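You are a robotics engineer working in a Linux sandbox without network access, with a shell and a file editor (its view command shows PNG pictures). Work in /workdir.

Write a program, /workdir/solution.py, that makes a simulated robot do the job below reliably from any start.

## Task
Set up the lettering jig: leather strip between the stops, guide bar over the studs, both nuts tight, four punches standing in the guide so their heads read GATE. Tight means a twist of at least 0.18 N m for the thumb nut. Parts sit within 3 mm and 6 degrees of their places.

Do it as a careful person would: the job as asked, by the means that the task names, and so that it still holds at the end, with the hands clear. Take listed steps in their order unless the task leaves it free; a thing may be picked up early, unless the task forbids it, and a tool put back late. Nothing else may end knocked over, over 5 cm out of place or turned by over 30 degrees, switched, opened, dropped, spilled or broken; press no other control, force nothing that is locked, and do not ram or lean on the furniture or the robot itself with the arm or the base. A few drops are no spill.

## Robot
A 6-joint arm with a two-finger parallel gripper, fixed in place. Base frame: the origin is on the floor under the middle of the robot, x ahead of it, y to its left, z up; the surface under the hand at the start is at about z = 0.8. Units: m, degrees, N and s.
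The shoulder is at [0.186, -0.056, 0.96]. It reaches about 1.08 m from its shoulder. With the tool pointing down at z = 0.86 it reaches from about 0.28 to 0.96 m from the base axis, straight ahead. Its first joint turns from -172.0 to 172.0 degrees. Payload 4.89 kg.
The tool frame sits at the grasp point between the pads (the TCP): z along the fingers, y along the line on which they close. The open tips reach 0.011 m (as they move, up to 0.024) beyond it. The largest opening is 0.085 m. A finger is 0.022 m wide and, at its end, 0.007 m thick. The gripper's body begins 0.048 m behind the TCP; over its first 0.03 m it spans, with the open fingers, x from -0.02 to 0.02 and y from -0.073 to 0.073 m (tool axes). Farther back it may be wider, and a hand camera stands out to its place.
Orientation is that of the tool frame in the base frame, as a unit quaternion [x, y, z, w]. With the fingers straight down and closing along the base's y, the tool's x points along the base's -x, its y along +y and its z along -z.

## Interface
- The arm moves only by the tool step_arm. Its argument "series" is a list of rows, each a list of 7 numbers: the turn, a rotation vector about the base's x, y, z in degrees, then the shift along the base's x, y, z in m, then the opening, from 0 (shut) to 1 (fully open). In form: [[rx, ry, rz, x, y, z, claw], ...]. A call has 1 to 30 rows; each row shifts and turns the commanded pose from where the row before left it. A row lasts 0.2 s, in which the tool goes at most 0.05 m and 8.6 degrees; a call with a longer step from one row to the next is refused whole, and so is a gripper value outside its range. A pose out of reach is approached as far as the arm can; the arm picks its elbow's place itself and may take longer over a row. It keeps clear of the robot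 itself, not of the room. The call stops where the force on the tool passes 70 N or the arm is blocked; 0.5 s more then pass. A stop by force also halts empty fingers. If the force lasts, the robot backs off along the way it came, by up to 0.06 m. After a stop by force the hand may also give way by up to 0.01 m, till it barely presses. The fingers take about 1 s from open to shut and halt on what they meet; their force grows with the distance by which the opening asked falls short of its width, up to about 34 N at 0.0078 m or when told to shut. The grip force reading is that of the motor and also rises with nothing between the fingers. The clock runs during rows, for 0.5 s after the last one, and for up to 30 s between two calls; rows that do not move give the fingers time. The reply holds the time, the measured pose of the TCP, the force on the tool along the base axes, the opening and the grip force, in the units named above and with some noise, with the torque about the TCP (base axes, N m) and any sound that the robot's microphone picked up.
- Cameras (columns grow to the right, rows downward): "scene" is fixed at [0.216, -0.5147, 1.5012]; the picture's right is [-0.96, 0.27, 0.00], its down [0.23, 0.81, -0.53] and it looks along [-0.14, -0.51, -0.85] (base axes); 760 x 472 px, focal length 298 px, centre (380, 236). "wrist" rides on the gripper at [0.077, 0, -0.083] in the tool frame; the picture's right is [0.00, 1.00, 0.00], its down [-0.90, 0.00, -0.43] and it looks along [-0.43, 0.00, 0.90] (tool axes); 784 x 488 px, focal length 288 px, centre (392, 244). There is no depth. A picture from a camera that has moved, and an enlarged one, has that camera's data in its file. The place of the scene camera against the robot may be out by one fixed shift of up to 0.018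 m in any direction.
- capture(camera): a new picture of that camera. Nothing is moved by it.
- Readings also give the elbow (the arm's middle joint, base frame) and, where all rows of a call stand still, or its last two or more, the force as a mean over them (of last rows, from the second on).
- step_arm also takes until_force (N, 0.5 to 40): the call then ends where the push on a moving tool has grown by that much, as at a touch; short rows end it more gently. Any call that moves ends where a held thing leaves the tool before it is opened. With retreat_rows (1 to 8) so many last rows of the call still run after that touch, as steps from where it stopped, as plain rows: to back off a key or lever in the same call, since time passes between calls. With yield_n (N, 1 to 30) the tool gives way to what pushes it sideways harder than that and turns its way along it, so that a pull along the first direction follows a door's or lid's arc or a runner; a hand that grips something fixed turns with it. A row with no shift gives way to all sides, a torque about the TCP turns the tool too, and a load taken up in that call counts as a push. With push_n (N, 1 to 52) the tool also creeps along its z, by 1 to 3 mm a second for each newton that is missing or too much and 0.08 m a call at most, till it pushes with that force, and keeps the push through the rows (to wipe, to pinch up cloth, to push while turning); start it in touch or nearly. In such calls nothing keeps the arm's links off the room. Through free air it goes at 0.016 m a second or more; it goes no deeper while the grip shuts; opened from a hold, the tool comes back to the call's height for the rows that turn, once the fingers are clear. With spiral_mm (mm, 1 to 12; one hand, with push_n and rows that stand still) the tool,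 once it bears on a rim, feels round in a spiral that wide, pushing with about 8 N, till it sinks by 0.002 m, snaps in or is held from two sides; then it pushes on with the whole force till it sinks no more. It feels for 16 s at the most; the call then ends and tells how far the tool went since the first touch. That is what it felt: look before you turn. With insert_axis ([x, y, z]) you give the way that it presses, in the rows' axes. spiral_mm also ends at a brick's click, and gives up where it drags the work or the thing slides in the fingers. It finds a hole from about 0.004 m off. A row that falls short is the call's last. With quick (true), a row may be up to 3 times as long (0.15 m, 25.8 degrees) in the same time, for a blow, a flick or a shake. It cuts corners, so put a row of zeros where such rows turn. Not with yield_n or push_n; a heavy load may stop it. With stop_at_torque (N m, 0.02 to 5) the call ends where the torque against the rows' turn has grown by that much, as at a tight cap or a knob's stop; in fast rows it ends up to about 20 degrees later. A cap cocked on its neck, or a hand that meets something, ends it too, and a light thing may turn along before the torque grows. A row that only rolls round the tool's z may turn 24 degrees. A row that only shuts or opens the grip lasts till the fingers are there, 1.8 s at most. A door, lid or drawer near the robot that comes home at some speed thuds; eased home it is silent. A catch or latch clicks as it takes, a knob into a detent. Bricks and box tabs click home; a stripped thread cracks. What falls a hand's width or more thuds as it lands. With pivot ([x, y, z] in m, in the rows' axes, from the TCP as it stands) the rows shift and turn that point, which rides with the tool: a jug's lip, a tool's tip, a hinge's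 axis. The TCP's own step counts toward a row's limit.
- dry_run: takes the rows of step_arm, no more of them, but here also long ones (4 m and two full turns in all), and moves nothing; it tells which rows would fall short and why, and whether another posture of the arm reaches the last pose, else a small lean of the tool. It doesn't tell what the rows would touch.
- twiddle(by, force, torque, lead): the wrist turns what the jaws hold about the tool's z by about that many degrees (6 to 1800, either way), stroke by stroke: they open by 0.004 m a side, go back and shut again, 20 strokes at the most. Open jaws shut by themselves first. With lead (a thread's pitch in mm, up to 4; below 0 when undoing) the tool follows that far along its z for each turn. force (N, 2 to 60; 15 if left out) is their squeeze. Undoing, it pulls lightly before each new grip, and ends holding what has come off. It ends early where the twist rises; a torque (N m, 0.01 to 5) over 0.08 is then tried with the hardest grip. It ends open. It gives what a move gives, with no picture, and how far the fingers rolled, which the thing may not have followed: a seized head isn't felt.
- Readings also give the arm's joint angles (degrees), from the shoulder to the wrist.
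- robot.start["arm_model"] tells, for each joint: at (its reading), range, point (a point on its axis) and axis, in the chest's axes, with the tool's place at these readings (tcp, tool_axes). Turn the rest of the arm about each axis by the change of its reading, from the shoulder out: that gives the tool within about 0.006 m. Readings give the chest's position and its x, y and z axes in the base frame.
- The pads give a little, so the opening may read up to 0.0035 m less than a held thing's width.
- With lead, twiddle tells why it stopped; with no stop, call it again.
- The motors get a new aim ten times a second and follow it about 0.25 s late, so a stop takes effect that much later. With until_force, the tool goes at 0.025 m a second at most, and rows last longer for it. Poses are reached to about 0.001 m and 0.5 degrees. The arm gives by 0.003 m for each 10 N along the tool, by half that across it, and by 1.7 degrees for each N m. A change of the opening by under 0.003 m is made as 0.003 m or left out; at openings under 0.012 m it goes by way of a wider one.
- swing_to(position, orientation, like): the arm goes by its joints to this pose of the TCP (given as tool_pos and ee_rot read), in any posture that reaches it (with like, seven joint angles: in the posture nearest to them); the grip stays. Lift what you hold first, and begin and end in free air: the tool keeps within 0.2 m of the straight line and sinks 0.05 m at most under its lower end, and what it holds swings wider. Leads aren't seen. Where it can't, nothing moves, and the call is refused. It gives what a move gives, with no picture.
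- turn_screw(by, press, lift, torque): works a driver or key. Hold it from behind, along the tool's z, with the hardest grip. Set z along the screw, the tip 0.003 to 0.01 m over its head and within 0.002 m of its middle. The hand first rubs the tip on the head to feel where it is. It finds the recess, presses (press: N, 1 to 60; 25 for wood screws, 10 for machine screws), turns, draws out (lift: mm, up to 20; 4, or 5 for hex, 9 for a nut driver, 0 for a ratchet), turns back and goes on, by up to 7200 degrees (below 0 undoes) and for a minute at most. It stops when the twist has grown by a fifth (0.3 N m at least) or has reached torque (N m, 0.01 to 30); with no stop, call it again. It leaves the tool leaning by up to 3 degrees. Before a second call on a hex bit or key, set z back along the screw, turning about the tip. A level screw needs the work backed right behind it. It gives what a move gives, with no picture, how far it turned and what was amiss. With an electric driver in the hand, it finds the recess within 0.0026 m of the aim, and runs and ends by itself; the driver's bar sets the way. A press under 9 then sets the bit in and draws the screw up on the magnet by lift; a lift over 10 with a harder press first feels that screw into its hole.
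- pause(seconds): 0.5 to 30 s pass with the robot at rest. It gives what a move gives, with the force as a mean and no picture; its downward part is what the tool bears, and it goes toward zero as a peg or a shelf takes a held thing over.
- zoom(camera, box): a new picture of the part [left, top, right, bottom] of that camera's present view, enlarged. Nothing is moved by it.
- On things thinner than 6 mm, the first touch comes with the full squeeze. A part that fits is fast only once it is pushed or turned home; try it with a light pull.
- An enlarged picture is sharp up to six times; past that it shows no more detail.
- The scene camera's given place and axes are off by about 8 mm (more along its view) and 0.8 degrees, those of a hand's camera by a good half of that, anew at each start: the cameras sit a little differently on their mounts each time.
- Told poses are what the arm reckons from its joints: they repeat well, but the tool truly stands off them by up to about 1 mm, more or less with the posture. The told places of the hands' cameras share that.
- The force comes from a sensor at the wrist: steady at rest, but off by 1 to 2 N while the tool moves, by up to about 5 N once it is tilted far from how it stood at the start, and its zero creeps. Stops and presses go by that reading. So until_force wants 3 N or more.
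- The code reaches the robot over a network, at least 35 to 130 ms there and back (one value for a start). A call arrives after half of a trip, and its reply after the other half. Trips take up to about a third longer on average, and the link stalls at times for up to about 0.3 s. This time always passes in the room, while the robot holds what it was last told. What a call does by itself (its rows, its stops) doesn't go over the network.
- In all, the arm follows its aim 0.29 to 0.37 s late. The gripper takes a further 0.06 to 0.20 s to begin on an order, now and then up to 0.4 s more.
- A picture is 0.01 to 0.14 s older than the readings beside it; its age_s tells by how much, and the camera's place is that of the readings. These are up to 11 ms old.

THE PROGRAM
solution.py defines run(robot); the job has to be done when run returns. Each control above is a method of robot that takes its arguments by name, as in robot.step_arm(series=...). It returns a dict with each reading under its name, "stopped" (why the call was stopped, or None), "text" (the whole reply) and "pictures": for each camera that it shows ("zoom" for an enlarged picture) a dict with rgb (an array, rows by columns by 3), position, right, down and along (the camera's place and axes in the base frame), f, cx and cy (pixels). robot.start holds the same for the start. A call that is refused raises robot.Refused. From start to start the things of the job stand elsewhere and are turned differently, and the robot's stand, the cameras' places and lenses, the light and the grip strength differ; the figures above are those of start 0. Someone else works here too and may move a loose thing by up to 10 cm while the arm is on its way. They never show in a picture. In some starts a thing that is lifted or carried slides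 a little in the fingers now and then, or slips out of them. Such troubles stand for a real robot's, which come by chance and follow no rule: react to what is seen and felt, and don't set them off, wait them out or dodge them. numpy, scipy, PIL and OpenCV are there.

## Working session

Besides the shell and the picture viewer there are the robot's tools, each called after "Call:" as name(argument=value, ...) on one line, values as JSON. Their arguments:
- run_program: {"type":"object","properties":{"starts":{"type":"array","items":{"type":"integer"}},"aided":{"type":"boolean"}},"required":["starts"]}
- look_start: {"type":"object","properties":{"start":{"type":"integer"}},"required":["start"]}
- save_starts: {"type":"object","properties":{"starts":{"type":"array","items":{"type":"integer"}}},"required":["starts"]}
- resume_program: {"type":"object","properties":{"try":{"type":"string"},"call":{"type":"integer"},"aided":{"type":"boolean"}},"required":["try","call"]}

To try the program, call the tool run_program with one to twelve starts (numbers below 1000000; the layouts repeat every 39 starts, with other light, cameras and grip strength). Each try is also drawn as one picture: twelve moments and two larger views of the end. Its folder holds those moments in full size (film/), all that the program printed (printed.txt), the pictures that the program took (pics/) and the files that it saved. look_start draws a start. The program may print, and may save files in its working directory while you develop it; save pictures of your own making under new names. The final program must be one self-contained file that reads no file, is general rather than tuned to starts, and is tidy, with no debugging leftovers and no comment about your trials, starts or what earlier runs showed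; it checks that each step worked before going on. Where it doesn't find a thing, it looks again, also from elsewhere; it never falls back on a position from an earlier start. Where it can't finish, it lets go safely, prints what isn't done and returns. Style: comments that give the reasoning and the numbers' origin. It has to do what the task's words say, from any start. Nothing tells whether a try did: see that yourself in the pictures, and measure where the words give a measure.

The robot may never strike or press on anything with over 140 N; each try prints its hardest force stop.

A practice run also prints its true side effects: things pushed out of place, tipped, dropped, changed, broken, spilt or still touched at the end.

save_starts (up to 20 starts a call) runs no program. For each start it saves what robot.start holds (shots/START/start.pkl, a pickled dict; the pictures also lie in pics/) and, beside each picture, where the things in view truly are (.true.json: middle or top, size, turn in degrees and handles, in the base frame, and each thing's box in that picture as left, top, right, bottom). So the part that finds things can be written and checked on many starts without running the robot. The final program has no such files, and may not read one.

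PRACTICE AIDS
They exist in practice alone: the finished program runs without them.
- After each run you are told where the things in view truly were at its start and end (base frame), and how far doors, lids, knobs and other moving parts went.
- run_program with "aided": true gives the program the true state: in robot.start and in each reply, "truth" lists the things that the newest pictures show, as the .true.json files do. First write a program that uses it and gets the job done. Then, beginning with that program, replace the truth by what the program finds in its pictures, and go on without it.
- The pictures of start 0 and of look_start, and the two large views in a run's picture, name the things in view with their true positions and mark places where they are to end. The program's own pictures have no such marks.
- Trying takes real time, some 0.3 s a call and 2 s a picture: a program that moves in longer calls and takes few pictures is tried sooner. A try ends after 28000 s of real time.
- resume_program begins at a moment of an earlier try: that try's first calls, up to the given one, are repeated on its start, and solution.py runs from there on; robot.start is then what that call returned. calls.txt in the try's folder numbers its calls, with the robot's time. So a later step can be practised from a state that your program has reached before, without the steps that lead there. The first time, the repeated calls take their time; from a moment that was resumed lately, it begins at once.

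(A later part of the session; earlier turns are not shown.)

View /workdir/runs/002_start1/pics/000_scene.png

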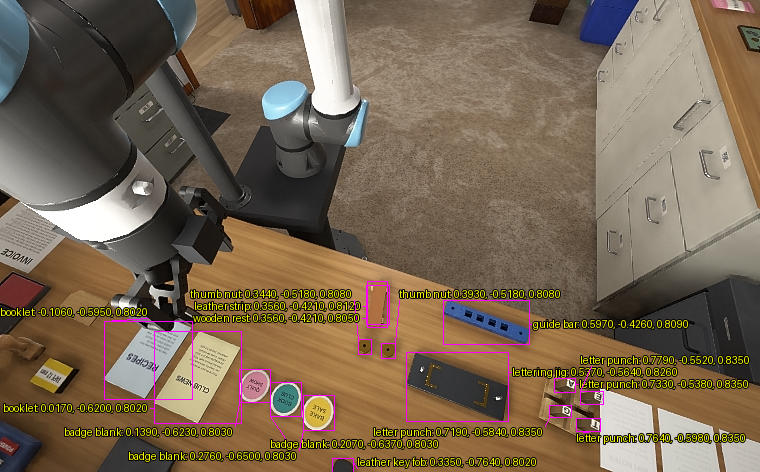

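View /workdir/runs/002_start1/pics/000_wrist.png

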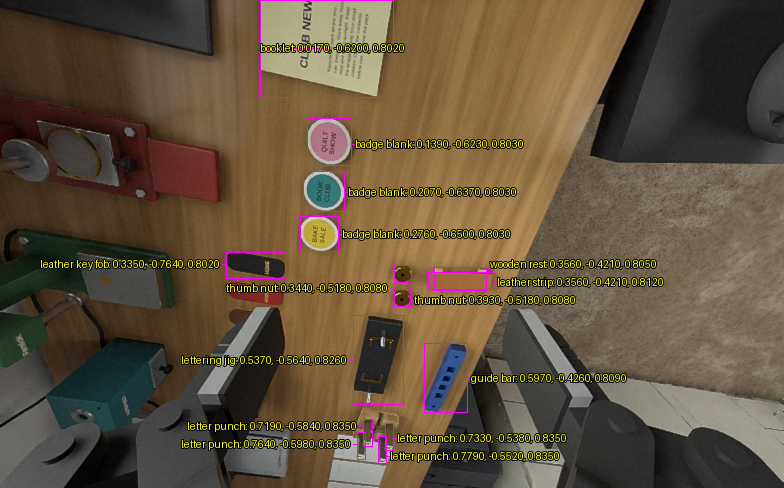

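```bash
cd /workdir; cat > tab.py <<'E'
import pickle, json, numpy as np
names=['lettering jig','leather strip','wooden rest','guide bar','thumb nut','letter punch']
allnames=set()
for s in range(39):
    d=pickle.load(open(f'shots/{s}/start.pkl','rb'))
    th={}
    for c in ['scene','wrist']:
        for t in json.load(open(f'shots/{s}/pics/000_{c}.true.json'))['things']:
            allnames.add(t['name'])
            th[(t['name'],tuple(t['centre']))]=t
    p=d['pictures']
    print(s,'tool',d['tool_pos'],d['ee_rot'],'scene',p['scene']['position'],p['scene']['along'],p['scene']['f'],p['scene']['rgb'].shape,'wf',p['wrist']['f'],p['wrist']['rgb'].shape)
    for n in names:
        l=[(t['centre'],t['yaw']) for k,t in th.items() if k[0]==n]
        sz=set(tuple(t['size']) for k,t in th.items() if k[0]==n)
        print('   ',n,l,sz)
print(allnames)
E
python3 tab.py | cut -c1-260
```

```text
0 tool [-0.1349, -0.764, 1.0764] [0.0, 1.0, 0.0, -0.001] scene [ 0.216  -0.5147  1.5012] [-0.1425 -0.5147 -0.8454] 297.7 (472, 760, 3) wf 288.3 (488, 784, 3)
    lettering jig [([0.377, -0.684, 0.826], -2.0)] {(0.19, 0.064, 0.053)}
    leather strip [([0.154, -0.602, 0.812], -76.0)] {(0.105, 0.031, 0.004)}
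    wooden rest [] set()
    guide bar [([0.401, -0.559, 0.809], -161.0)] {(0.18, 0.03, 0.018)}
    thumb nut [([0.294, -0.773, 0.808], -58.0), ([0.178, -0.754, 0.808], -29.0)] {(0.028, 0.028, 0.016)}
    letter punch [([0.515, -0.699, 0.835], 171.0), ([0.522, -0.651, 0.835], 171.0), ([0.562, -0.706, 0.835], 171.0), ([0.57, -0.659, 0.835], 171.0)] {(0.014, 0.014, 0.06)}
1 tool [0.1687, -0.5348, 1.1467] [0.0, 1.0, -0.001, 0.0] scene [ 0.3979 -0.6356  1.5008] [-0.0736  0.5068 -0.8589] 314.9 (472, 760, 3) wf 288.3 (488, 784, 3)
    lettering jig [([0.537, -0.564, 0.826], 169.0)] {(0.19, 0.064, 0.053)}
    leather strip [([0.356, -0.421, 0.812], -90.0)] {(0.105, 0.031, 0.004)}
    wooden rest [([0.356, -0.421, 0.805], -90.0)] {(0.084, 0.04, 0.01)}
    guide bar [([0.597, -0.426, 0.809], -13.0)] {(0.18, 0.03, 0.018)}
    thumb nut [([0.393, -0.518, 0.808], 2.0), ([0.344, -0.518, 0.808], -15.0)] {(0.028, 0.028, 0.016)}
    letter punch [([0.719, -0.584, 0.835], 162.0), ([0.733, -0.538, 0.835], 162.0), ([0.764, -0.598, 0.835], 162.0), ([0.779, -0.552, 0.835], 162.0)] {(0.014, 0.014, 0.06)}
2 tool [0.5237, -0.0912, 1.0514] [0.0, 1.0, 0.0, 0.0] scene [0.0708 0.644  1.3468] [ 0.7304 -0.2108 -0.6497] 334.5 (472, 760, 3) wf 288.3 (488, 784, 3)
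    lettering jig [([0.652, -0.434, 0.826], -173.0)] {(0.19, 0.064, 0.053)}
    leather strip [([0.461, -0.346, 0.812], -90.0)] {(0.105, 0.031, 0.004)}
    wooden rest [([0.461, -0.346, 0.805], -90.0)] {(0.084, 0.04, 0.01)}
    guide bar [([0.623, -0.289, 0.809], 178.0)] {(0.18, 0.03, 0.018)}
    thumb nut [([0.605, -0.548, 0.808], -76.0), ([0.493, -0.456, 0.808], -25.0)] {(0.028, 0.028, 0.016)}
    letter punch [([0.809, -0.338, 0.835], -157.0), ([0.791, -0.294, 0.835], -157.0), ([0.854, -0.32, 0.835], -157.0), ([0.835, -0.276, 0.835], -157.0)] {(0.014, 0.014, 0.06)}
3 tool [0.5317, -0.1779, 1.1294] [0.001, 1.0, 0.0, 0.001] scene [ 0.0649 -0.6455  1.5015] [ 0.5218  0.1571 -0.8385] 342.8 (472, 760, 3) wf 288.3 (488, 784, 3)
    lettering jig [([0.346, -0.718, 0.826], 168.0)] {(0.19, 0.064, 0.053)}
    leather strip [([0.135, -0.688, 0.812], -86.0)] {(0.105, 0.031, 0.004)}
    wooden rest [] set()
    guide bar [([0.389, -0.574, 0.809], 157.0)] {(0.18, 0.03, 0.018)}
    thumb nut [([0.269, -0.836, 0.808], -45.0), ([0.206, -0.766, 0.808], -17.0)] {(0.028, 0.028, 0.016)}
    letter punch [([0.489, -0.733, 0.835], 137.0), ([0.521, -0.698, 0.835], 137.0), ([0.524, -0.766, 0.835], 137.0), ([0.556, -0.73, 0.835], 137.0)] {(0.014, 0.014, 0.06)}
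4 tool [0.1395, -0.472, 1.145] [0.0, 1.0, 0.0, 0.0] scene [ 0.0645 -0.6394  1.3432] [ 0.5076  0.3717 -0.7773] 361.4 (472, 760, 3) wf 288.3 (488, 784, 3)
    lettering jig [([0.369, -0.552, 0.826], -8.0)] {(0.19, 0.064, 0.053)}
    leather strip [([0.185, -0.463, 0.802], 106.0)] {(0.105, 0.031, 0.004)}
    wooden rest [([0.237, -0.427, 0.805], -100.0)] {(0.084, 0.04, 0.01)}
    guide bar [([0.395, -0.46, 0.809], 160.0)] {(0.18, 0.03, 0.018)}
    thumb nut [([0.227, -0.597, 0.808], 23.0), ([0.147, -0.543, 0.808], 69.0)] {(0.028, 0.028, 0.016)}
    letter punch [([0.546, -0.48, 0.835], 156.0), ([0.565, -0.436, 0.835], 156.0), ([0.59, -0.5, 0.835], 156.0), ([0.609, -0.456, 0.835], 156.0)] {(0.014, 0.014, 0.06)}
5 tool [0.078, -0.5104, 1.0541] [0.0, 1.0, 0.0, 0.0] scene [ 0.2176 -0.6403  1.3386] [-0.0838  0.3397 -0.9368] 285.4 (472, 760, 3) wf 288.3 (488, 784, 3)
    lettering jig [([0.4, -0.657, 0.826], 176.0)] {(0.19, 0.064, 0.053)}
    leather strip [([0.272, -0.545, 0.812], -77.0)] {(0.105, 0.031, 0.004)}
    wooden rest [([0.272, -0.545, 0.805], -77.0)] {(0.084, 0.04, 0.01)}
    guide bar [([0.42, -0.523, 0.809], 139.0)] {(0.18, 0.03, 0.018)}
    thumb nut [([0.309, -0.757, 0.808], 10.0), ([0.254, -0.663, 0.808], 11.0)] {(0.028, 0.028, 0.016)}
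    letter punch [([0.562, -0.716, 0.835], -157.0), ([0.543, -0.672, 0.835], -157.0), ([0.606, -0.697, 0.835], -157.0), ([0.587, -0.652, 0.835], -157.0)] {(0.014, 0.014, 0.06)}
6 tool [0.4937, -0.1294, 1.0734] [0.0, 1.0, 0.0, 0.001] scene [ 0.0599 -0.6324  1.3452] [ 0.3468  0.6197 -0.704 ] 368.6 (472, 760, 3) wf 288.3 (488, 784, 3)
    lettering jig [([0.46, -0.546, 0.826], -51.0)] {(0.19, 0.064, 0.053)}
    leather strip [([0.329, -0.44, 0.812], -86.0)] {(0.105, 0.031, 0.004)}
    wooden rest [([0.329, -0.44, 0.805], -86.0)] {(0.084, 0.04, 0.01)}
    guide bar [([0.525, -0.38, 0.809], -1.0)] {(0.18, 0.03, 0.018)}
    thumb nut [([0.341, -0.622, 0.808], 6.0), ([0.265, -0.545, 0.808], 114.0)] {(0.028, 0.028, 0.016)}
    letter punch [([0.646, -0.542, 0.835], -159.0), ([0.629, -0.497, 0.835], -159.0), ([0.69, -0.525, 0.835], -159.0), ([0.673, -0.48, 0.835], -159.0)] {(0.014, 0.014, 0.06)}
7 tool [0.5459, -0.1252, 1.1107] [0.0, 1.0, 0.0, 0.0] scene [ 0.2259 -0.6357  1.5014] [ 0.2072  0.5001 -0.8408] 353.4 (472, 760, 3) wf 288.3 (488, 784, 3)
    lettering jig [([0.543, -0.625, 0.826], -60.0)] {(0.19, 0.064, 0.053)}
    leather strip [([0.329, -0.478, 0.812], -97.0)] {(0.105, 0.031, 0.004)}
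    wooden rest [] set()
    guide bar [([0.505, -0.459, 0.809], 158.0)] {(0.18, 0.03, 0.018)}
    thumb nut [([0.435, -0.516, 0.808], 12.0), ([0.308, -0.63, 0.808], -175.0)] {(0.028, 0.028, 0.016)}
    letter punch [([0.704, -0.564, 0.835], 164.0), ([0.717, -0.518, 0.835], 164.0), ([0.75, -0.577, 0.835], 164.0), ([0.763, -0.531, 0.835], 164.0)] {(0.014, 0.014, 0.06)}
8 tool [0.0679, -0.453, 1.0839] [0.0, 1.0, 0.0, 0.0] scene [ 0.2174 -0.6327  1.3428] [-0.0928  0.6075 -0.7889] 280.7 (472, 760, 3) wf 288.3 (488, 784, 3)
    lettering jig [([0.479, -0.477, 0.826], 177.0)] {(0.19, 0.064, 0.053)}
    leather strip [([0.249, -0.475, 0.812], -71.0)] {(0.105, 0.031, 0.004)}
    wooden rest [([0.249, -0.475, 0.805], -71.0)] {(0.084, 0.04, 0.01)}
    guide bar [([0.534, -0.375, 0.809], 172.0)] {(0.18, 0.03, 0.018)}
    thumb nut [([0.432, -0.546, 0.808], 2.0), ([0.384, -0.608, 0.808], -25.0)] {(0.028, 0.028, 0.016)}
    letter punch [([0.631, -0.535, 0.835], 144.0), ([0.659, -0.496, 0.835], 144.0), ([0.67, -0.563, 0.835], 144.0), ([0.698, -0.524, 0.835], 144.0)] {(0.014, 0.014, 0.06)}
9 tool [0.1628, -0.5647, 1.1469] [0.001, 1.0, 0.0, 0.001] scene [ 0.2202 -0.638   1.3394] [ 0.0069  0.4185 -0.9082] 325.8 (472, 760, 3) wf 288.3 (488, 784, 3)
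    lettering jig [([0.504, -0.576, 0.826], 167.0)] {(0.19, 0.064, 0.053)}
    leather strip [([0.382, -0.439, 0.812], -125.0)] {(0.105, 0.031, 0.004)}
    wooden rest [([0.382, -0.439, 0.805], -125.0)] {(0.084, 0.04, 0.01)}
    guide bar [([0.571, -0.455, 0.809], -51.0)] {(0.18, 0.03, 0.018)}
    thumb nut [([0.352, -0.594, 0.808], 86.0), ([0.291, -0.445, 0.808], -44.0)] {(0.028, 0.028, 0.016)}
    letter punch [([0.671, -0.623, 0.835], 164.0), ([0.685, -0.577, 0.835], 164.0), ([0.717, -0.637, 0.835], 164.0), ([0.731, -0.59, 0.835], 164.0)] {(0.014, 0.014, 0.06)}
10 tool [0.3745, 0.2242, 1.1014] [0.0, 1.0, 0.0, 0.001] scene [0.2307 0.4872 1.3423] [ 0.3784 -0.452  -0.8078] 296.1 (472, 760, 3) wf 288.3 (488, 784, 3)
    lettering jig [([0.485, 0.488, 0.826], -96.0)] {(0.19, 0.064, 0.053)}
    leather strip [([0.367, 0.358, 0.81], 170.0)] {(0.105, 0.031, 0.004)}
    wooden rest [([0.365, 0.334, 0.805], -6.0)] {(0.084, 0.04, 0.01)}
    guide bar [([0.385, 0.527, 0.809], -98.0)] {(0.18, 0.03, 0.018)}
    thumb nut [([0.503, 0.342, 0.808], 77.0), ([0.578, 0.397, 0.808], 7.0)] {(0.028, 0.028, 0.016)}
    letter punch [([0.501, 0.643, 0.835], -104.0), ([0.455, 0.654, 0.835], -104.0), ([0.513, 0.689, 0.835], -104.0), ([0.466, 0.701, 0.835], -104.0)] {(0.014, 0.014, 0.06)}
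11 tool [-0.098, 0.5832, 1.0546] [0.0, 1.0, 0.001, 0.001] scene [0.3855 0.6555 1.3414] [-0.5101  0.193  -0.8382] 270.7 (472, 760, 3) wf 288.3 (488, 784, 3)
    lettering jig [([0.293, 0.692, 0.826], -77.0)] {(0.19, 0.064, 0.053)}
    leather strip [([0.22, 0.471, 0.812], -6.0)] {(0.105, 0.031, 0.004)}
    wooden rest [([0.22, 0.471, 0.805], -6.0)] {(0.084, 0.04, 0.01)}
    guide bar [([0.166, 0.709, 0.809], -104.0)] {(0.18, 0.03, 0.018)}
    thumb nut [([0.237, 0.568, 0.808], 177.0), ([0.431, 0.615, 0.808], 99.0)] {(0.028, 0.028, 0.016)}
    letter punch [([0.328, 0.843, 0.835], -80.0), ([0.28, 0.835, 0.835], -80.0), ([0.319, 0.89, 0.835], -80.0), ([0.272, 0.882, 0.835], -80.0)] {(0.014, 0.014, 0.06)}
12 tool [0.4371, -0.3853, 1.0827] [-0.001, 1.0, 0.0, 0.0] scene [0.4078 0.4752 1.3535] [ 0.2729 -0.8682 -0.4145] 339.7 (472, 760, 3) wf 288.3 (488, 784, 3)
    lettering jig [([0.57, -0.359, 0.826], -67.0)] {(0.19, 0.064, 0.053)}
    leather strip [([0.337, -0.341, 0.812], -112.0)] {(0.105, 0.031, 0.004)}
    wooden rest [([0.337, -0.341, 0.805], -112.0)] {(0.084, 0.04, 0.01)}
    guide bar [([0.475, -0.218, 0.809], -156.0)] {(0.18, 0.03, 0.018)}
    thumb nut [([0.46, -0.313, 0.808], 19.0), ([0.324, -0.448, 0.808], 34.0)] {(0.028, 0.028, 0.016)}
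    letter punch [([0.677, -0.281, 0.835], -163.0), ([0.663, -0.235, 0.835], -163.0), ([0.723, -0.267, 0.835], -163.0), ([0.709, -0.221, 0.835], -163.0)] {(0.014, 0.014, 0.06)}
13 tool [0.3937, -0.3557, 1.1375] [0.0, 1.0, 0.0, 0.0] scene [0.2338 0.6335 1.5066] [ 0.4859 -0.5807 -0.6532] 321.8 (472, 760, 3) wf 288.3 (488, 784, 3)
    lettering jig [([0.545, -0.569, 0.826], 117.0)] {(0.19, 0.064, 0.053)}
    leather strip [([0.356, -0.416, 0.812], -106.0)] {(0.105, 0.031, 0.004)}
    wooden rest [([0.356, -0.416, 0.805], -106.0)] {(0.084, 0.04, 0.01)}
    guide bar [([0.578, -0.409, 0.809], 168.0)] {(0.18, 0.03, 0.018)}
    thumb nut [([0.421, -0.427, 0.808], -4.0), ([0.356, -0.561, 0.808], 153.0)] {(0.028, 0.028, 0.016)}
    letter punch [([0.667, -0.631, 0.835], -175.0), ([0.663, -0.584, 0.835], -175.0), ([0.714, -0.628, 0.835], -175.0), ([0.711, -0.58, 0.835], -175.0)] {(0.014, 0.014, 0.06)}
14 tool [0.4277, -0.2075, 1.1259] [0.0, 1.0, -0.001, -0.001] scene [ 0.0706 -0.6428  1.507 ] [ 0.7212  0.2552 -0.644 ] 336.4 (472, 760, 3) wf 288.3 (488, 784, 3)
    lettering jig [([0.654, -0.52, 0.826], -170.0)] {(0.19, 0.064, 0.053)}
    leather strip [([0.44, -0.542, 0.812], -70.0)] {(0.105, 0.031, 0.004)}
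    wooden rest [] set()
    guide bar [([0.622, -0.39, 0.809], -154.0)] {(0.18, 0.03, 0.018)}
    thumb nut [([0.663, -0.633, 0.808], 43.0), ([0.495, -0.626, 0.808], 42.0)] {(0.028, 0.028, 0.016)}
    letter punch [([0.812, -0.463, 0.835], -137.0), ([0.779, -0.427, 0.835], -137.0), ([0.847, -0.43, 0.835], -137.0), ([0.814, -0.395, 0.835], -137.0)] {(0.014, 0.014, 0.06)}
15 tool [0.6204, -0.1616, 1.088] [0.0, 1.0, -0.001, 0.001] scene [ 0.4103 -0.6417  1.5   ] [ 0.3597  0.2916 -0.8863] 340.6 (472, 760, 3) wf 288.3 (488, 784, 3)
    lettering jig [([0.529, -0.53, 0.826], 177.0)] {(0.19, 0.064, 0.053)}
    leather strip [([0.308, -0.464, 0.812], 5.0)] {(0.105, 0.031, 0.004)}
    wooden rest [] set()
    guide bar [([0.607, -0.4, 0.809], 156.0)] {(0.18, 0.03, 0.018)}
    thumb nut [([0.355, -0.538, 0.808], 12.0), ([0.428, -0.644, 0.808], -8.0)] {(0.028, 0.028, 0.016)}
    letter punch [([0.688, -0.58, 0.835], -178.0), ([0.687, -0.532, 0.835], -178.0), ([0.736, -0.578, 0.835], -178.0), ([0.735, -0.53, 0.835], -178.0)] {(0.014, 0.014, 0.06)}
16 tool [-0.1327, 0.421, 1.0423] [-0.001, 1.0, -0.001, -0.001] scene [ 0.2065 -0.6296  1.5108] [-0.4748  0.7164 -0.5112] 383.3 (472, 760, 3) wf 288.3 (488, 784, 3)
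    lettering jig [([0.342, 0.665, 0.826], -98.0)] {(0.19, 0.064, 0.053)}
    leather strip [([0.247, 0.432, 0.812], -26.0)] {(0.105, 0.031, 0.004)}
    wooden rest [([0.247, 0.432, 0.805], -26.0)] {(0.084, 0.04, 0.01)}
    guide bar [([0.191, 0.68, 0.809], 125.0)] {(0.18, 0.03, 0.018)}
    thumb nut [([0.431, 0.496, 0.808], 102.0), ([0.398, 0.399, 0.808], 145.0)] {(0.028, 0.028, 0.016)}
    letter punch [([0.382, 0.839, 0.835], -73.0), ([0.336, 0.825, 0.835], -73.0), ([0.368, 0.885, 0.835], -73.0), ([0.322, 0.871, 0.835], -73.0)] {(0.014, 0.014, 0.06)}
17 tool [-0.199, 0.4406, 1.0514] [0.0, 1.0, 0.0, 0.0] scene [0.384  0.6483 1.3418] [-0.5627 -0.0584 -0.8246] 275.0 (472, 760, 3) wf 288.3 (488, 784, 3)
    lettering jig [([0.321, 0.648, 0.826], -126.0)] {(0.19, 0.064, 0.053)}
    leather strip [([0.235, 0.392, 0.812], -11.0)] {(0.105, 0.031, 0.004)}
    wooden rest [] set()
    guide bar [([0.171, 0.601, 0.809], -77.0)] {(0.18, 0.03, 0.018)}
    thumb nut [([0.404, 0.513, 0.808], 101.0), ([0.413, 0.416, 0.808], -74.0)] {(0.028, 0.028, 0.016)}
    letter punch [([0.187, 0.769, 0.835], -80.0), ([0.14, 0.761, 0.835], -80.0), ([0.179, 0.817, 0.835], -80.0), ([0.132, 0.808, 0.835], -80.0)] {(0.014, 0.014, 0.06)}
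18 tool [0.1652, -0.419, 1.0386] [0.0, 1.0, -0.001, 0.001] scene [ 0.3926 -0.6393  1.34  ] [-0.262   0.3754 -0.8891] 271.9 (472, 760, 3) wf 288.3 (488, 784, 3)
    lettering jig [([0.645, -0.482, 0.826], -176.0)] {(0.19, 0.064, 0.053)}
    leather strip [([0.44, -0.387, 0.812], -103.0)] {(0.105, 0.031, 0.004)}
    wooden rest [([0.44, -0.387, 0.805], -103.0)] {(0.084, 0.04, 0.01)}
    guide bar [([0.674, -0.387, 0.809], -8.0)] {(0.18, 0.03, 0.018)}
    thumb nut [([0.54, -0.366, 0.808], 11.0), ([0.421, -0.545, 0.808], 166.0)] {(0.028, 0.028, 0.016)}
    letter punch [([0.817, -0.38, 0.835], 172.0), ([0.824, -0.332, 0.835], 172.0), ([0.865, -0.386, 0.835], 172.0), ([0.871, -0.339, 0.835], 172.0)] {(0.014, 0.014, 0.06)}
19 tool [0.5465, -0.3294, 1.1082] [0.001, 1.0, 0.0, 0.0] scene [ 0.0664 -0.6607  1.5047] [ 0.577  -0.3769 -0.7246] 253.1 (472, 760, 3) wf 288.3 (488, 784, 3)
    lettering jig [([0.385, -0.693, 0.826], 168.0)] {(0.19, 0.064, 0.053)}
    leather strip [([0.229, -0.68, 0.812], -69.0)] {(0.105, 0.031, 0.004)}
    wooden rest [] set()
    guide bar [([0.393, -0.551, 0.809], 135.0)] {(0.18, 0.03, 0.018)}
    thumb nut [([0.34, -0.774, 0.808], 25.0), ([0.125, -0.702, 0.808], -13.0)] {(0.028, 0.028, 0.016)}
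    letter punch [([0.549, -0.62, 0.835], 151.0), ([0.572, -0.578, 0.835], 151.0), ([0.591, -0.644, 0.835], 151.0), ([0.614, -0.602, 0.835], 151.0)] {(0.014, 0.014, 0.06)}
20 tool [0.0918, -0.5492, 1.1063] [0.0, 1.0, 0.0, 0.0] scene [ 0.3945 -0.4976  1.4975] [-0.1925  0.0849 -0.9776] 281.3 (472, 760, 3) wf 288.3 (488, 784, 3)
    lettering jig [([0.549, -0.581, 0.826], -64.0)] {(0.19, 0.064, 0.053)}
    leather strip [([0.339, -0.455, 0.812], -69.0)] {(0.105, 0.031, 0.004)}
    wooden rest [([0.339, -0.455, 0.805], -69.0)] {(0.084, 0.04, 0.01)}
    guide bar [([0.513, -0.42, 0.809], -177.0)] {(0.18, 0.03, 0.018)}
    thumb nut [([0.352, -0.589, 0.808], 22.0), ([0.27, -0.522, 0.808], 18.0)] {(0.028, 0.028, 0.016)}
    letter punch [([0.688, -0.517, 0.835], 177.0), ([0.691, -0.469, 0.835], 177.0), ([0.736, -0.52, 0.835], 177.0), ([0.739, -0.472, 0.835], 177.0)] {(0.014, 0.014, 0.06)}
21 tool [0.3426, -0.5306, 1.1078] [0.0, 1.0, -0.001, -0.001] scene [0.4151 0.6334 1.3479] [ 0.5337 -0.5842 -0.6114] 290.0 (472, 760, 3) wf 288.3 (488, 784, 3)
    lettering jig [([0.396, -0.657, 0.826], 170.0)] {(0.19, 0.064, 0.053)}
    leather strip [([0.243, -0.644, 0.812], -125.0)] {(0.105, 0.031, 0.004)}
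    wooden rest [([0.247, -0.626, 0.805], -121.0)] {(0.084, 0.04, 0.01)}
    guide bar [([0.412, -0.544, 0.809], 14.0)] {(0.18, 0.03, 0.018)}
    thumb nut [([0.292, -0.753, 0.808], -3.0), ([0.229, -0.735, 0.808], -11.0)] {(0.028, 0.028, 0.016)}
    letter punch [([0.547, -0.721, 0.835], 158.0), ([0.564, -0.676, 0.835], 158.0), ([0.591, -0.739, 0.835], 158.0), ([0.609, -0.694, 0.835], 158.0)] {(0.014, 0.014, 0.06)}
22 tool [0.4914, -0.1276, 1.0497] [-0.002, 1.0, 0.0, 0.0] scene [ 0.0695 -0.4993  1.3446] [ 0.6847  0.0252 -0.7283] 369.7 (472, 760, 3) wf 288.3 (488, 784, 3)
    lettering jig [([0.582, -0.629, 0.826], 175.0)] {(0.19, 0.064, 0.053)}
    leather strip [([0.438, -0.603, 0.812], -91.0)] {(0.105, 0.031, 0.004)}
    wooden rest [] set()
    guide bar [([0.579, -0.507, 0.809], 169.0)] {(0.18, 0.03, 0.018)}
    thumb nut [([0.439, -0.737, 0.808], 122.0), ([0.354, -0.512, 0.808], 15.0)] {(0.028, 0.028, 0.016)}
    letter punch [([0.737, -0.564, 0.835], 144.0), ([0.765, -0.526, 0.835], 144.0), ([0.776, -0.593, 0.835], 144.0), ([0.804, -0.554, 0.835], 144.0)] {(0.014, 0.014, 0.06)}
23 tool [0.4688, -0.422, 1.0755] [-0.001, 1.0, 0.0, 0.0] scene [0.4072 0.4785 1.3482] [ 0.2536 -0.7564 -0.603 ] 337.5 (472, 760, 3) wf 288.3 (488, 784, 3)
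    lettering jig [([0.665, -0.315, 0.826], -166.0)] {(0.19, 0.064, 0.053)}
    leather strip [([0.446, -0.277, 0.812], -36.0)] {(0.105, 0.031, 0.004)}
    wooden rest [([0.431, -0.288, 0.805], -50.0)] {(0.084, 0.04, 0.01)}
    guide bar [([0.68, -0.211, 0.809], 2.0)] {(0.18, 0.03, 0.018)}
    thumb nut [([0.639, -0.401, 0.808], 32.0), ([0.582, -0.421, 0.808], 135.0)] {(0.028, 0.028, 0.016)}
    letter punch [([0.864, -0.339, 0.835], -145.0), ([0.837, -0.3, 0.835], -145.0), ([0.903, -0.311, 0.835], -145.0), ([0.876, -0.272, 0.835], -145.0)] {(0.014, 0.014, 0.06)}
24 tool [-0.0365, -0.559, 1.0468] [0.0, 1.0, 0.001, 0.0] scene [ 0.057  -0.4885  1.3402] [ 0.246   0.4032 -0.8814] 253.1 (472, 760, 3) wf 288.3 (488, 784, 3)
    lettering jig [([0.349, -0.601, 0.826], 168.0)] {(0.19, 0.064, 0.053)}
    leather strip [([0.256, -0.465, 0.812], -78.0)] {(0.105, 0.031, 0.004)}
    wooden rest [([0.256, -0.465, 0.805], -78.0)] {(0.084, 0.04, 0.01)}
    guide bar [([0.417, -0.489, 0.809], 137.0)] {(0.18, 0.03, 0.018)}
    thumb nut [([0.208, -0.559, 0.808], 5.0), ([0.153, -0.491, 0.808], 88.0)] {(0.028, 0.028, 0.016)}
    letter punch [([0.536, -0.538, 0.835], 153.0), ([0.558, -0.495, 0.835], 153.0), ([0.579, -0.56, 0.835], 153.0), ([0.601, -0.517, 0.835], 153.0)] {(0.014, 0.014, 0.06)}
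25 tool [0.3386, -0.3037, 1.1387] [-0.001, 1.0, 0.0, 0.0] scene [ 0.0598 -0.6343  1.3436] [ 0.3437  0.5507 -0.7606] 256.8 (472, 760, 3) wf 288.3 (488, 784, 3)
    lettering jig [([0.497, -0.719, 0.826], 168.0)] {(0.19, 0.064, 0.053)}
    leather strip [([0.35, -0.574, 0.812], -74.0)] {(0.105, 0.031, 0.004)}
    wooden rest [([0.357, -0.582, 0.805], -102.0)] {(0.084, 0.04, 0.01)}
    guide bar [([0.552, -0.592, 0.809], 159.0)] {(0.18, 0.03, 0.018)}
    thumb nut [([0.329, -0.807, 0.808], -15.0), ([0.42, -0.603, 0.808], -71.0)] {(0.028, 0.028, 0.016)}
    letter punch [([0.674, -0.643, 0.835], 153.0), ([0.695, -0.6, 0.835], 153.0), ([0.716, -0.664, 0.835], 153.0), ([0.738, -0.622, 0.835], 153.0)] {(0.014, 0.014, 0.06)}
26 tool [0.3666, -0.3536, 1.0532] [0.0, 1.0, 0.0, 0.0] scene [0.2376 0.6329 1.3509] [ 0.6193 -0.6027 -0.5032] 387.1 (472, 760, 3) wf 288.3 (488, 784, 3)
    lettering jig [([0.622, -0.494, 0.826], -177.0)] {(0.19, 0.064, 0.053)}
    leather strip [([0.47, -0.378, 0.812], -87.0)] {(0.105, 0.031, 0.004)}
    wooden rest [([0.47, -0.378, 0.805], -87.0)] {(0.084, 0.04, 0.01)}
    guide bar [([0.641, -0.354, 0.809], -157.0)] {(0.18, 0.03, 0.018)}
    thumb nut [([0.481, -0.61, 0.808], -29.0), ([0.372, -0.416, 0.808], -18.0)] {(0.028, 0.028, 0.016)}
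    letter punch [([0.796, -0.403, 0.835], -179.0), ([0.796, -0.355, 0.835], -179.0), ([0.844, -0.402, 0.835], -179.0), ([0.844, -0.354, 0.835], -179.0)] {(0.014, 0.014, 0.06)}
27 tool [0.4231, -0.2556, 1.0677] [0.0, 1.0, 0.0, 0.0] scene [0.2402 0.4834 1.3539] [ 0.7091 -0.5814 -0.3988] 313.3 (472, 760, 3) wf 288.3 (488, 784, 3)
    lettering jig [([0.582, -0.516, 0.826], -173.0)] {(0.19, 0.064, 0.053)}
    leather strip [([0.344, -0.566, 0.812], -68.0)] {(0.105, 0.031, 0.004)}
    wooden rest [([0.344, -0.566, 0.805], -68.0)] {(0.084, 0.04, 0.01)}
    guide bar [([0.604, -0.393, 0.809], 146.0)] {(0.18, 0.03, 0.018)}
    thumb nut [([0.411, -0.522, 0.808], -27.0), ([0.462, -0.661, 0.808], 30.0)] {(0.028, 0.028, 0.016)}
    letter punch [([0.747, -0.406, 0.835], -171.0), ([0.739, -0.359, 0.835], -171.0), ([0.794, -0.399, 0.835], -171.0), ([0.787, -0.351, 0.835], -171.0)] {(0.014, 0.014, 0.06)}
28 tool [0.4834, -0.3132, 1.1153] [0.0, 1.0, 0.001, 0.0] scene [ 0.0648 -0.6312  1.5099] [ 0.5211  0.6607 -0.5403] 378.7 (472, 760, 3) wf 288.3 (488, 784, 3)
    lettering jig [([0.763, -0.427, 0.826], -165.0)] {(0.19, 0.064, 0.053)}
    leather strip [([0.567, -0.347, 0.812], -52.0)] {(0.105, 0.031, 0.004)}
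    wooden rest [([0.567, -0.347, 0.805], -52.0)] {(0.084, 0.04, 0.01)}
    guide bar [([0.7, -0.298, 0.809], -146.0)] {(0.18, 0.03, 0.018)}
    thumb nut [([0.664, -0.596, 0.808], -22.0), ([0.554, -0.47, 0.808], 8.0)] {(0.028, 0.028, 0.016)}
    letter punch [([0.883, -0.301, 0.835], -179.0), ([0.883, -0.253, 0.835], -179.0), ([0.931, -0.301, 0.835], -179.0), ([0.931, -0.253, 0.835], -179.0)] {(0.014, 0.014, 0.06)}
29 tool [0.0051, -0.5604, 1.1268] [-0.001, 1.0, 0.0, 0.0] scene [ 0.3941 -0.5079  1.4986] [-0.2081 -0.2784 -0.9377] 296.0 (472, 760, 3) wf 288.3 (488, 784, 3)
    lettering jig [([0.386, -0.705, 0.826], 165.0)] {(0.19, 0.064, 0.053)}
    leather strip [([0.2, -0.596, 0.812], -139.0)] {(0.105, 0.031, 0.004)}
    wooden rest [([0.2, -0.596, 0.805], -139.0)] {(0.084, 0.04, 0.01)}
    guide bar [([0.417, -0.561, 0.809], 152.0)] {(0.18, 0.03, 0.018)}
    thumb nut [([0.281, -0.798, 0.808], 6.0), ([0.186, -0.801, 0.808], 20.0)] {(0.028, 0.028, 0.016)}
    letter punch [([0.57, -0.726, 0.835], 158.0), ([0.588, -0.681, 0.835], 158.0), ([0.615, -0.744, 0.835], 158.0), ([0.633, -0.7, 0.835], 158.0)] {(0.014, 0.014, 0.06)}
30 tool [0.2404, -0.5547, 1.1325] [0.002, 1.0, 0.0, 0.0] scene [0.4093 0.628  1.3498] [ 0.3239 -0.7731 -0.5454] 290.2 (472, 760, 3) wf 288.3 (488, 784, 3)
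    lettering jig [([0.511, -0.637, 0.826], 168.0)] {(0.19, 0.064, 0.053)}
    leather strip [([0.423, -0.502, 0.812], -84.0)] {(0.105, 0.031, 0.004)}
    wooden rest [([0.423, -0.502, 0.805], -84.0)] {(0.084, 0.04, 0.01)}
    guide bar [([0.575, -0.523, 0.809], 122.0)] {(0.18, 0.03, 0.018)}
    thumb nut [([0.48, -0.703, 0.808], -23.0), ([0.302, -0.522, 0.808], 133.0)] {(0.028, 0.028, 0.016)}
    letter punch [([0.681, -0.61, 0.835], 150.0), ([0.705, -0.568, 0.835], 150.0), ([0.722, -0.634, 0.835], 150.0), ([0.746, -0.592, 0.835], 150.0)] {(0.014, 0.014, 0.06)}
31 tool [0.5351, -0.019, 1.1445] [-0.001, 1.0, 0.0, 0.0] scene [ 0.4134 -0.6385  1.5029] [ 0.4689  0.4042 -0.7854] 330.6 (472, 760, 3) wf 288.3 (488, 784, 3)
    lettering jig [([0.671, -0.517, 0.826], 133.0)] {(0.19, 0.064, 0.053)}
    leather strip [([0.491, -0.448, 0.812], -53.0)] {(0.105, 0.031, 0.004)}
    wooden rest [] set()
    guide bar [([0.633, -0.392, 0.809], -169.0)] {(0.18, 0.03, 0.018)}
    thumb nut [([0.551, -0.613, 0.808], -18.0), ([0.456, -0.561, 0.808], 115.0)] {(0.028, 0.028, 0.016)}
    letter punch [([0.787, -0.419, 0.835], 166.0), ([0.799, -0.372, 0.835], 166.0), ([0.834, -0.43, 0.835], 166.0), ([0.845, -0.383, 0.835], 166.0)] {(0.014, 0.014, 0.06)}
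32 tool [0.3284, -0.2852, 1.0536] [-0.001, 1.0, -0.002, -0.001] scene [ 0.4046 -0.6377  1.5001] [ 0.1608  0.4348 -0.886 ] 355.0 (472, 760, 3) wf 288.3 (488, 784, 3)
    lettering jig [([0.465, -0.471, 0.826], 177.0)] {(0.19, 0.064, 0.053)}
    leather strip [([0.319, -0.351, 0.812], -99.0)] {(0.105, 0.031, 0.004)}
    wooden rest [([0.312, -0.363, 0.805], -112.0)] {(0.084, 0.04, 0.01)}
    guide bar [([0.507, -0.356, 0.809], 175.0)] {(0.18, 0.03, 0.018)}
    thumb nut [([0.302, -0.556, 0.808], -13.0), ([0.368, -0.61, 0.808], 25.0)] {(0.028, 0.028, 0.016)}
    letter punch [([0.626, -0.47, 0.835], 156.0), ([0.645, -0.426, 0.835], 156.0), ([0.67, -0.489, 0.835], 156.0), ([0.689, -0.445, 0.835], 156.0)] {(0.014, 0.014, 0.06)}
33 tool [0.5846, -0.0901, 1.0556] [0.001, 1.0, 0.001, 0.001] scene [ 0.4136 -0.6401  1.3423] [ 0.4774  0.3483 -0.8067] 305.7 (472, 760, 3) wf 288.3 (488, 784, 3)
    lettering jig [([0.569, -0.523, 0.826], -176.0)] {(0.19, 0.064, 0.053)}
    leather strip [([0.416, -0.419, 0.812], -111.0)] {(0.105, 0.031, 0.004)}
    wooden rest [([0.416, -0.419, 0.805], -111.0)] {(0.084, 0.04, 0.01)}
    guide bar [([0.631, -0.4, 0.809], -152.0)] {(0.18, 0.03, 0.018)}
    thumb nut [([0.563, -0.666, 0.808], 23.0), ([0.444, -0.669, 0.808], 174.0)] {(0.028, 0.028, 0.016)}
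    letter punch [([0.718, -0.569, 0.835], 149.0), ([0.743, -0.528, 0.835], 149.0), ([0.76, -0.594, 0.835], 149.0), ([0.784, -0.553, 0.835], 149.0)] {(0.014, 0.014, 0.06)}
34 tool [0.2274, 0.4326, 1.1137] [0.0, 1.0, 0.0, 0.0] scene [0.2372 0.6427 1.5039] [ 0.6052 -0.2574 -0.7533] 303.0 (472, 760, 3) wf 288.3 (488, 784, 3)
    lettering jig [([0.526, 0.443, 0.826], -101.0)] {(0.19, 0.064, 0.053)}
    leather strip [([0.382, 0.386, 0.812], -12.0)] {(0.105, 0.031, 0.004)}
    wooden rest [([0.382, 0.386, 0.805], -12.0)] {(0.084, 0.04, 0.01)}
    guide bar [([0.468, 0.565, 0.809], -94.0)] {(0.18, 0.03, 0.018)}
    thumb nut [([0.587, 0.305, 0.808], -125.0), ([0.432, 0.232, 0.808], 61.0)] {(0.028, 0.028, 0.016)}
    letter punch [([0.621, 0.561, 0.835], -100.0), ([0.574, 0.57, 0.835], -100.0), ([0.629, 0.609, 0.835], -100.0), ([0.582, 0.617, 0.835], -100.0)] {(0.014, 0.014, 0.06)}
35 tool [0.2109, -0.5196, 1.0998] [0.0, 1.0, 0.0, 0.0] scene [ 0.4117 -0.6362  1.5033] [ 0.4101  0.4856 -0.772 ] 253.1 (472, 760, 3) wf 288.3 (488, 784, 3)
    lettering jig [([0.621, -0.52, 0.826], -165.0)] {(0.19, 0.064, 0.053)}
    leather strip [([0.436, -0.505, 0.812], -83.0)] {(0.105, 0.031, 0.004)}
    wooden rest [([0.436, -0.505, 0.805], -83.0)] {(0.084, 0.04, 0.01)}
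    guide bar [([0.575, -0.348, 0.809], -165.0)] {(0.18, 0.03, 0.018)}
    thumb nut [([0.496, -0.622, 0.808], -99.0), ([0.375, -0.543, 0.808], -4.0)] {(0.028, 0.028, 0.016)}
    letter punch [([0.757, -0.465, 0.835], 170.0), ([0.765, -0.417, 0.835], 170.0), ([0.804, -0.473, 0.835], 170.0), ([0.812, -0.425, 0.835], 170.0)] {(0.014, 0.014, 0.06)}
36 tool [0.6028, -0.207, 1.0484] [0.0, 1.0, 0.0, 0.001] scene [0.4077 0.6233 1.3588] [ 0.2699 -0.9351 -0.2294] 353.6 (472, 760, 3) wf 288.3 (488, 784, 3)
    lettering jig [([0.645, -0.583, 0.826], -178.0)] {(0.19, 0.064, 0.053)}
    leather strip [([0.475, -0.485, 0.812], -129.0)] {(0.105, 0.031, 0.004)}
    wooden rest [([0.476, -0.484, 0.805], -88.0)] {(0.084, 0.04, 0.01)}
    guide bar [([0.656, -0.489, 0.809], 169.0)] {(0.18, 0.03, 0.018)}
    thumb nut [([0.529, -0.717, 0.808], 22.0), ([0.441, -0.623, 0.808], 16.0)] {(0.028, 0.028, 0.016)}
    letter punch [([0.787, -0.492, 0.835], 179.0), ([0.788, -0.444, 0.835], 179.0), ([0.835, -0.493, 0.835], 179.0), ([0.836, -0.445, 0.835], 179.0)] {(0.014, 0.014, 0.06)}
37 tool [0.4594, -0.1485, 1.0849] [0.0, 1.0, -0.001, 0.0] scene [ 0.4022 -0.4909  1.4984] [ 0.0772  0.3209 -0.9439] 310.4 (472, 760, 3) wf 288.3 (488, 784, 3)
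    lettering jig [([0.577, -0.437, 0.826], -3.0)] {(0.19, 0.064, 0.053)}
    leather strip [([0.369, -0.388, 0.812], -78.0)] {(0.105, 0.031, 0.004)}
    wooden rest [([0.369, -0.388, 0.805], -78.0)] {(0.084, 0.04, 0.01)}
    guide bar [([0.549, -0.311, 0.809], -159.0)] {(0.18, 0.03, 0.018)}
    thumb nut [([0.532, -0.558, 0.808], -11.0), ([0.418, -0.337, 0.808], 9.0)] {(0.028, 0.028, 0.016)}
    letter punch [([0.685, -0.306, 0.835], 147.0), ([0.712, -0.266, 0.835], 147.0), ([0.725, -0.332, 0.835], 147.0), ([0.752, -0.292, 0.835], 147.0)] {(0.014, 0.014, 0.06)}
38 tool [0.5297, -0.0642, 1.1322] [0.0, 1.0, 0.0, 0.001] scene [ 0.0546 -0.6322  1.5037] [ 0.1616  0.6279 -0.7613] 331.8 (472, 760, 3) wf 288.3 (488, 784, 3)
    lettering jig [([0.468, -0.513, 0.826], 173.0)] {(0.19, 0.064, 0.053)}
    leather strip [([0.323, -0.469, 0.812], -95.0)] {(0.105, 0.031, 0.004)}
    wooden rest [] set()
    guide bar [([0.466, -0.419, 0.809], 162.0)] {(0.18, 0.03, 0.018)}
    thumb nut [([0.378, -0.626, 0.808], 132.0), ([0.257, -0.369, 0.808], 26.0)] {(0.028, 0.028, 0.016)}
    letter punch [([0.61, -0.414, 0.835], 145.0), ([0.637, -0.375, 0.835], 145.0), ([0.65, -0.442, 0.835], 145.0), ([0.677, -0.402, 0.835], 145.0)] {(0.014, 0.014, 0.06)}
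{'booklet stapler arm', 'wooden rest', 'badge blank', 'lettering jig', 'guide bar', 'pencil', 'letter punch', 'leather strip', 'thumb nut', 'leather key fob', 'punch rack', 'badge press ram', 'badge press lever', 'booklet'}
```

```bash
cd /workdir; mkdir -p v; cat > sheet.py <<'E'
import pickle, numpy as np
from PIL import Image, ImageDraw
for g in range(0,39,6):
    im=Image.new('RGB',(760*2,472*3))
    for i,s in enumerate(range(g,min(39,g+6))):
        d=pickle.load(open(f'shots/{s}/start.pkl','rb'))
        a=Image.fromarray(d['pictures']['scene']['rgb'])
        ImageDraw.Draw(a).text((5,5),str(s),fill=(255,255,0))
        im.paste(a,((i%2)*760,(i//2)*472))
    im.save(f'v/scene_{g}.png')
E
python3 sheet.py
```

```text
(no output)
```

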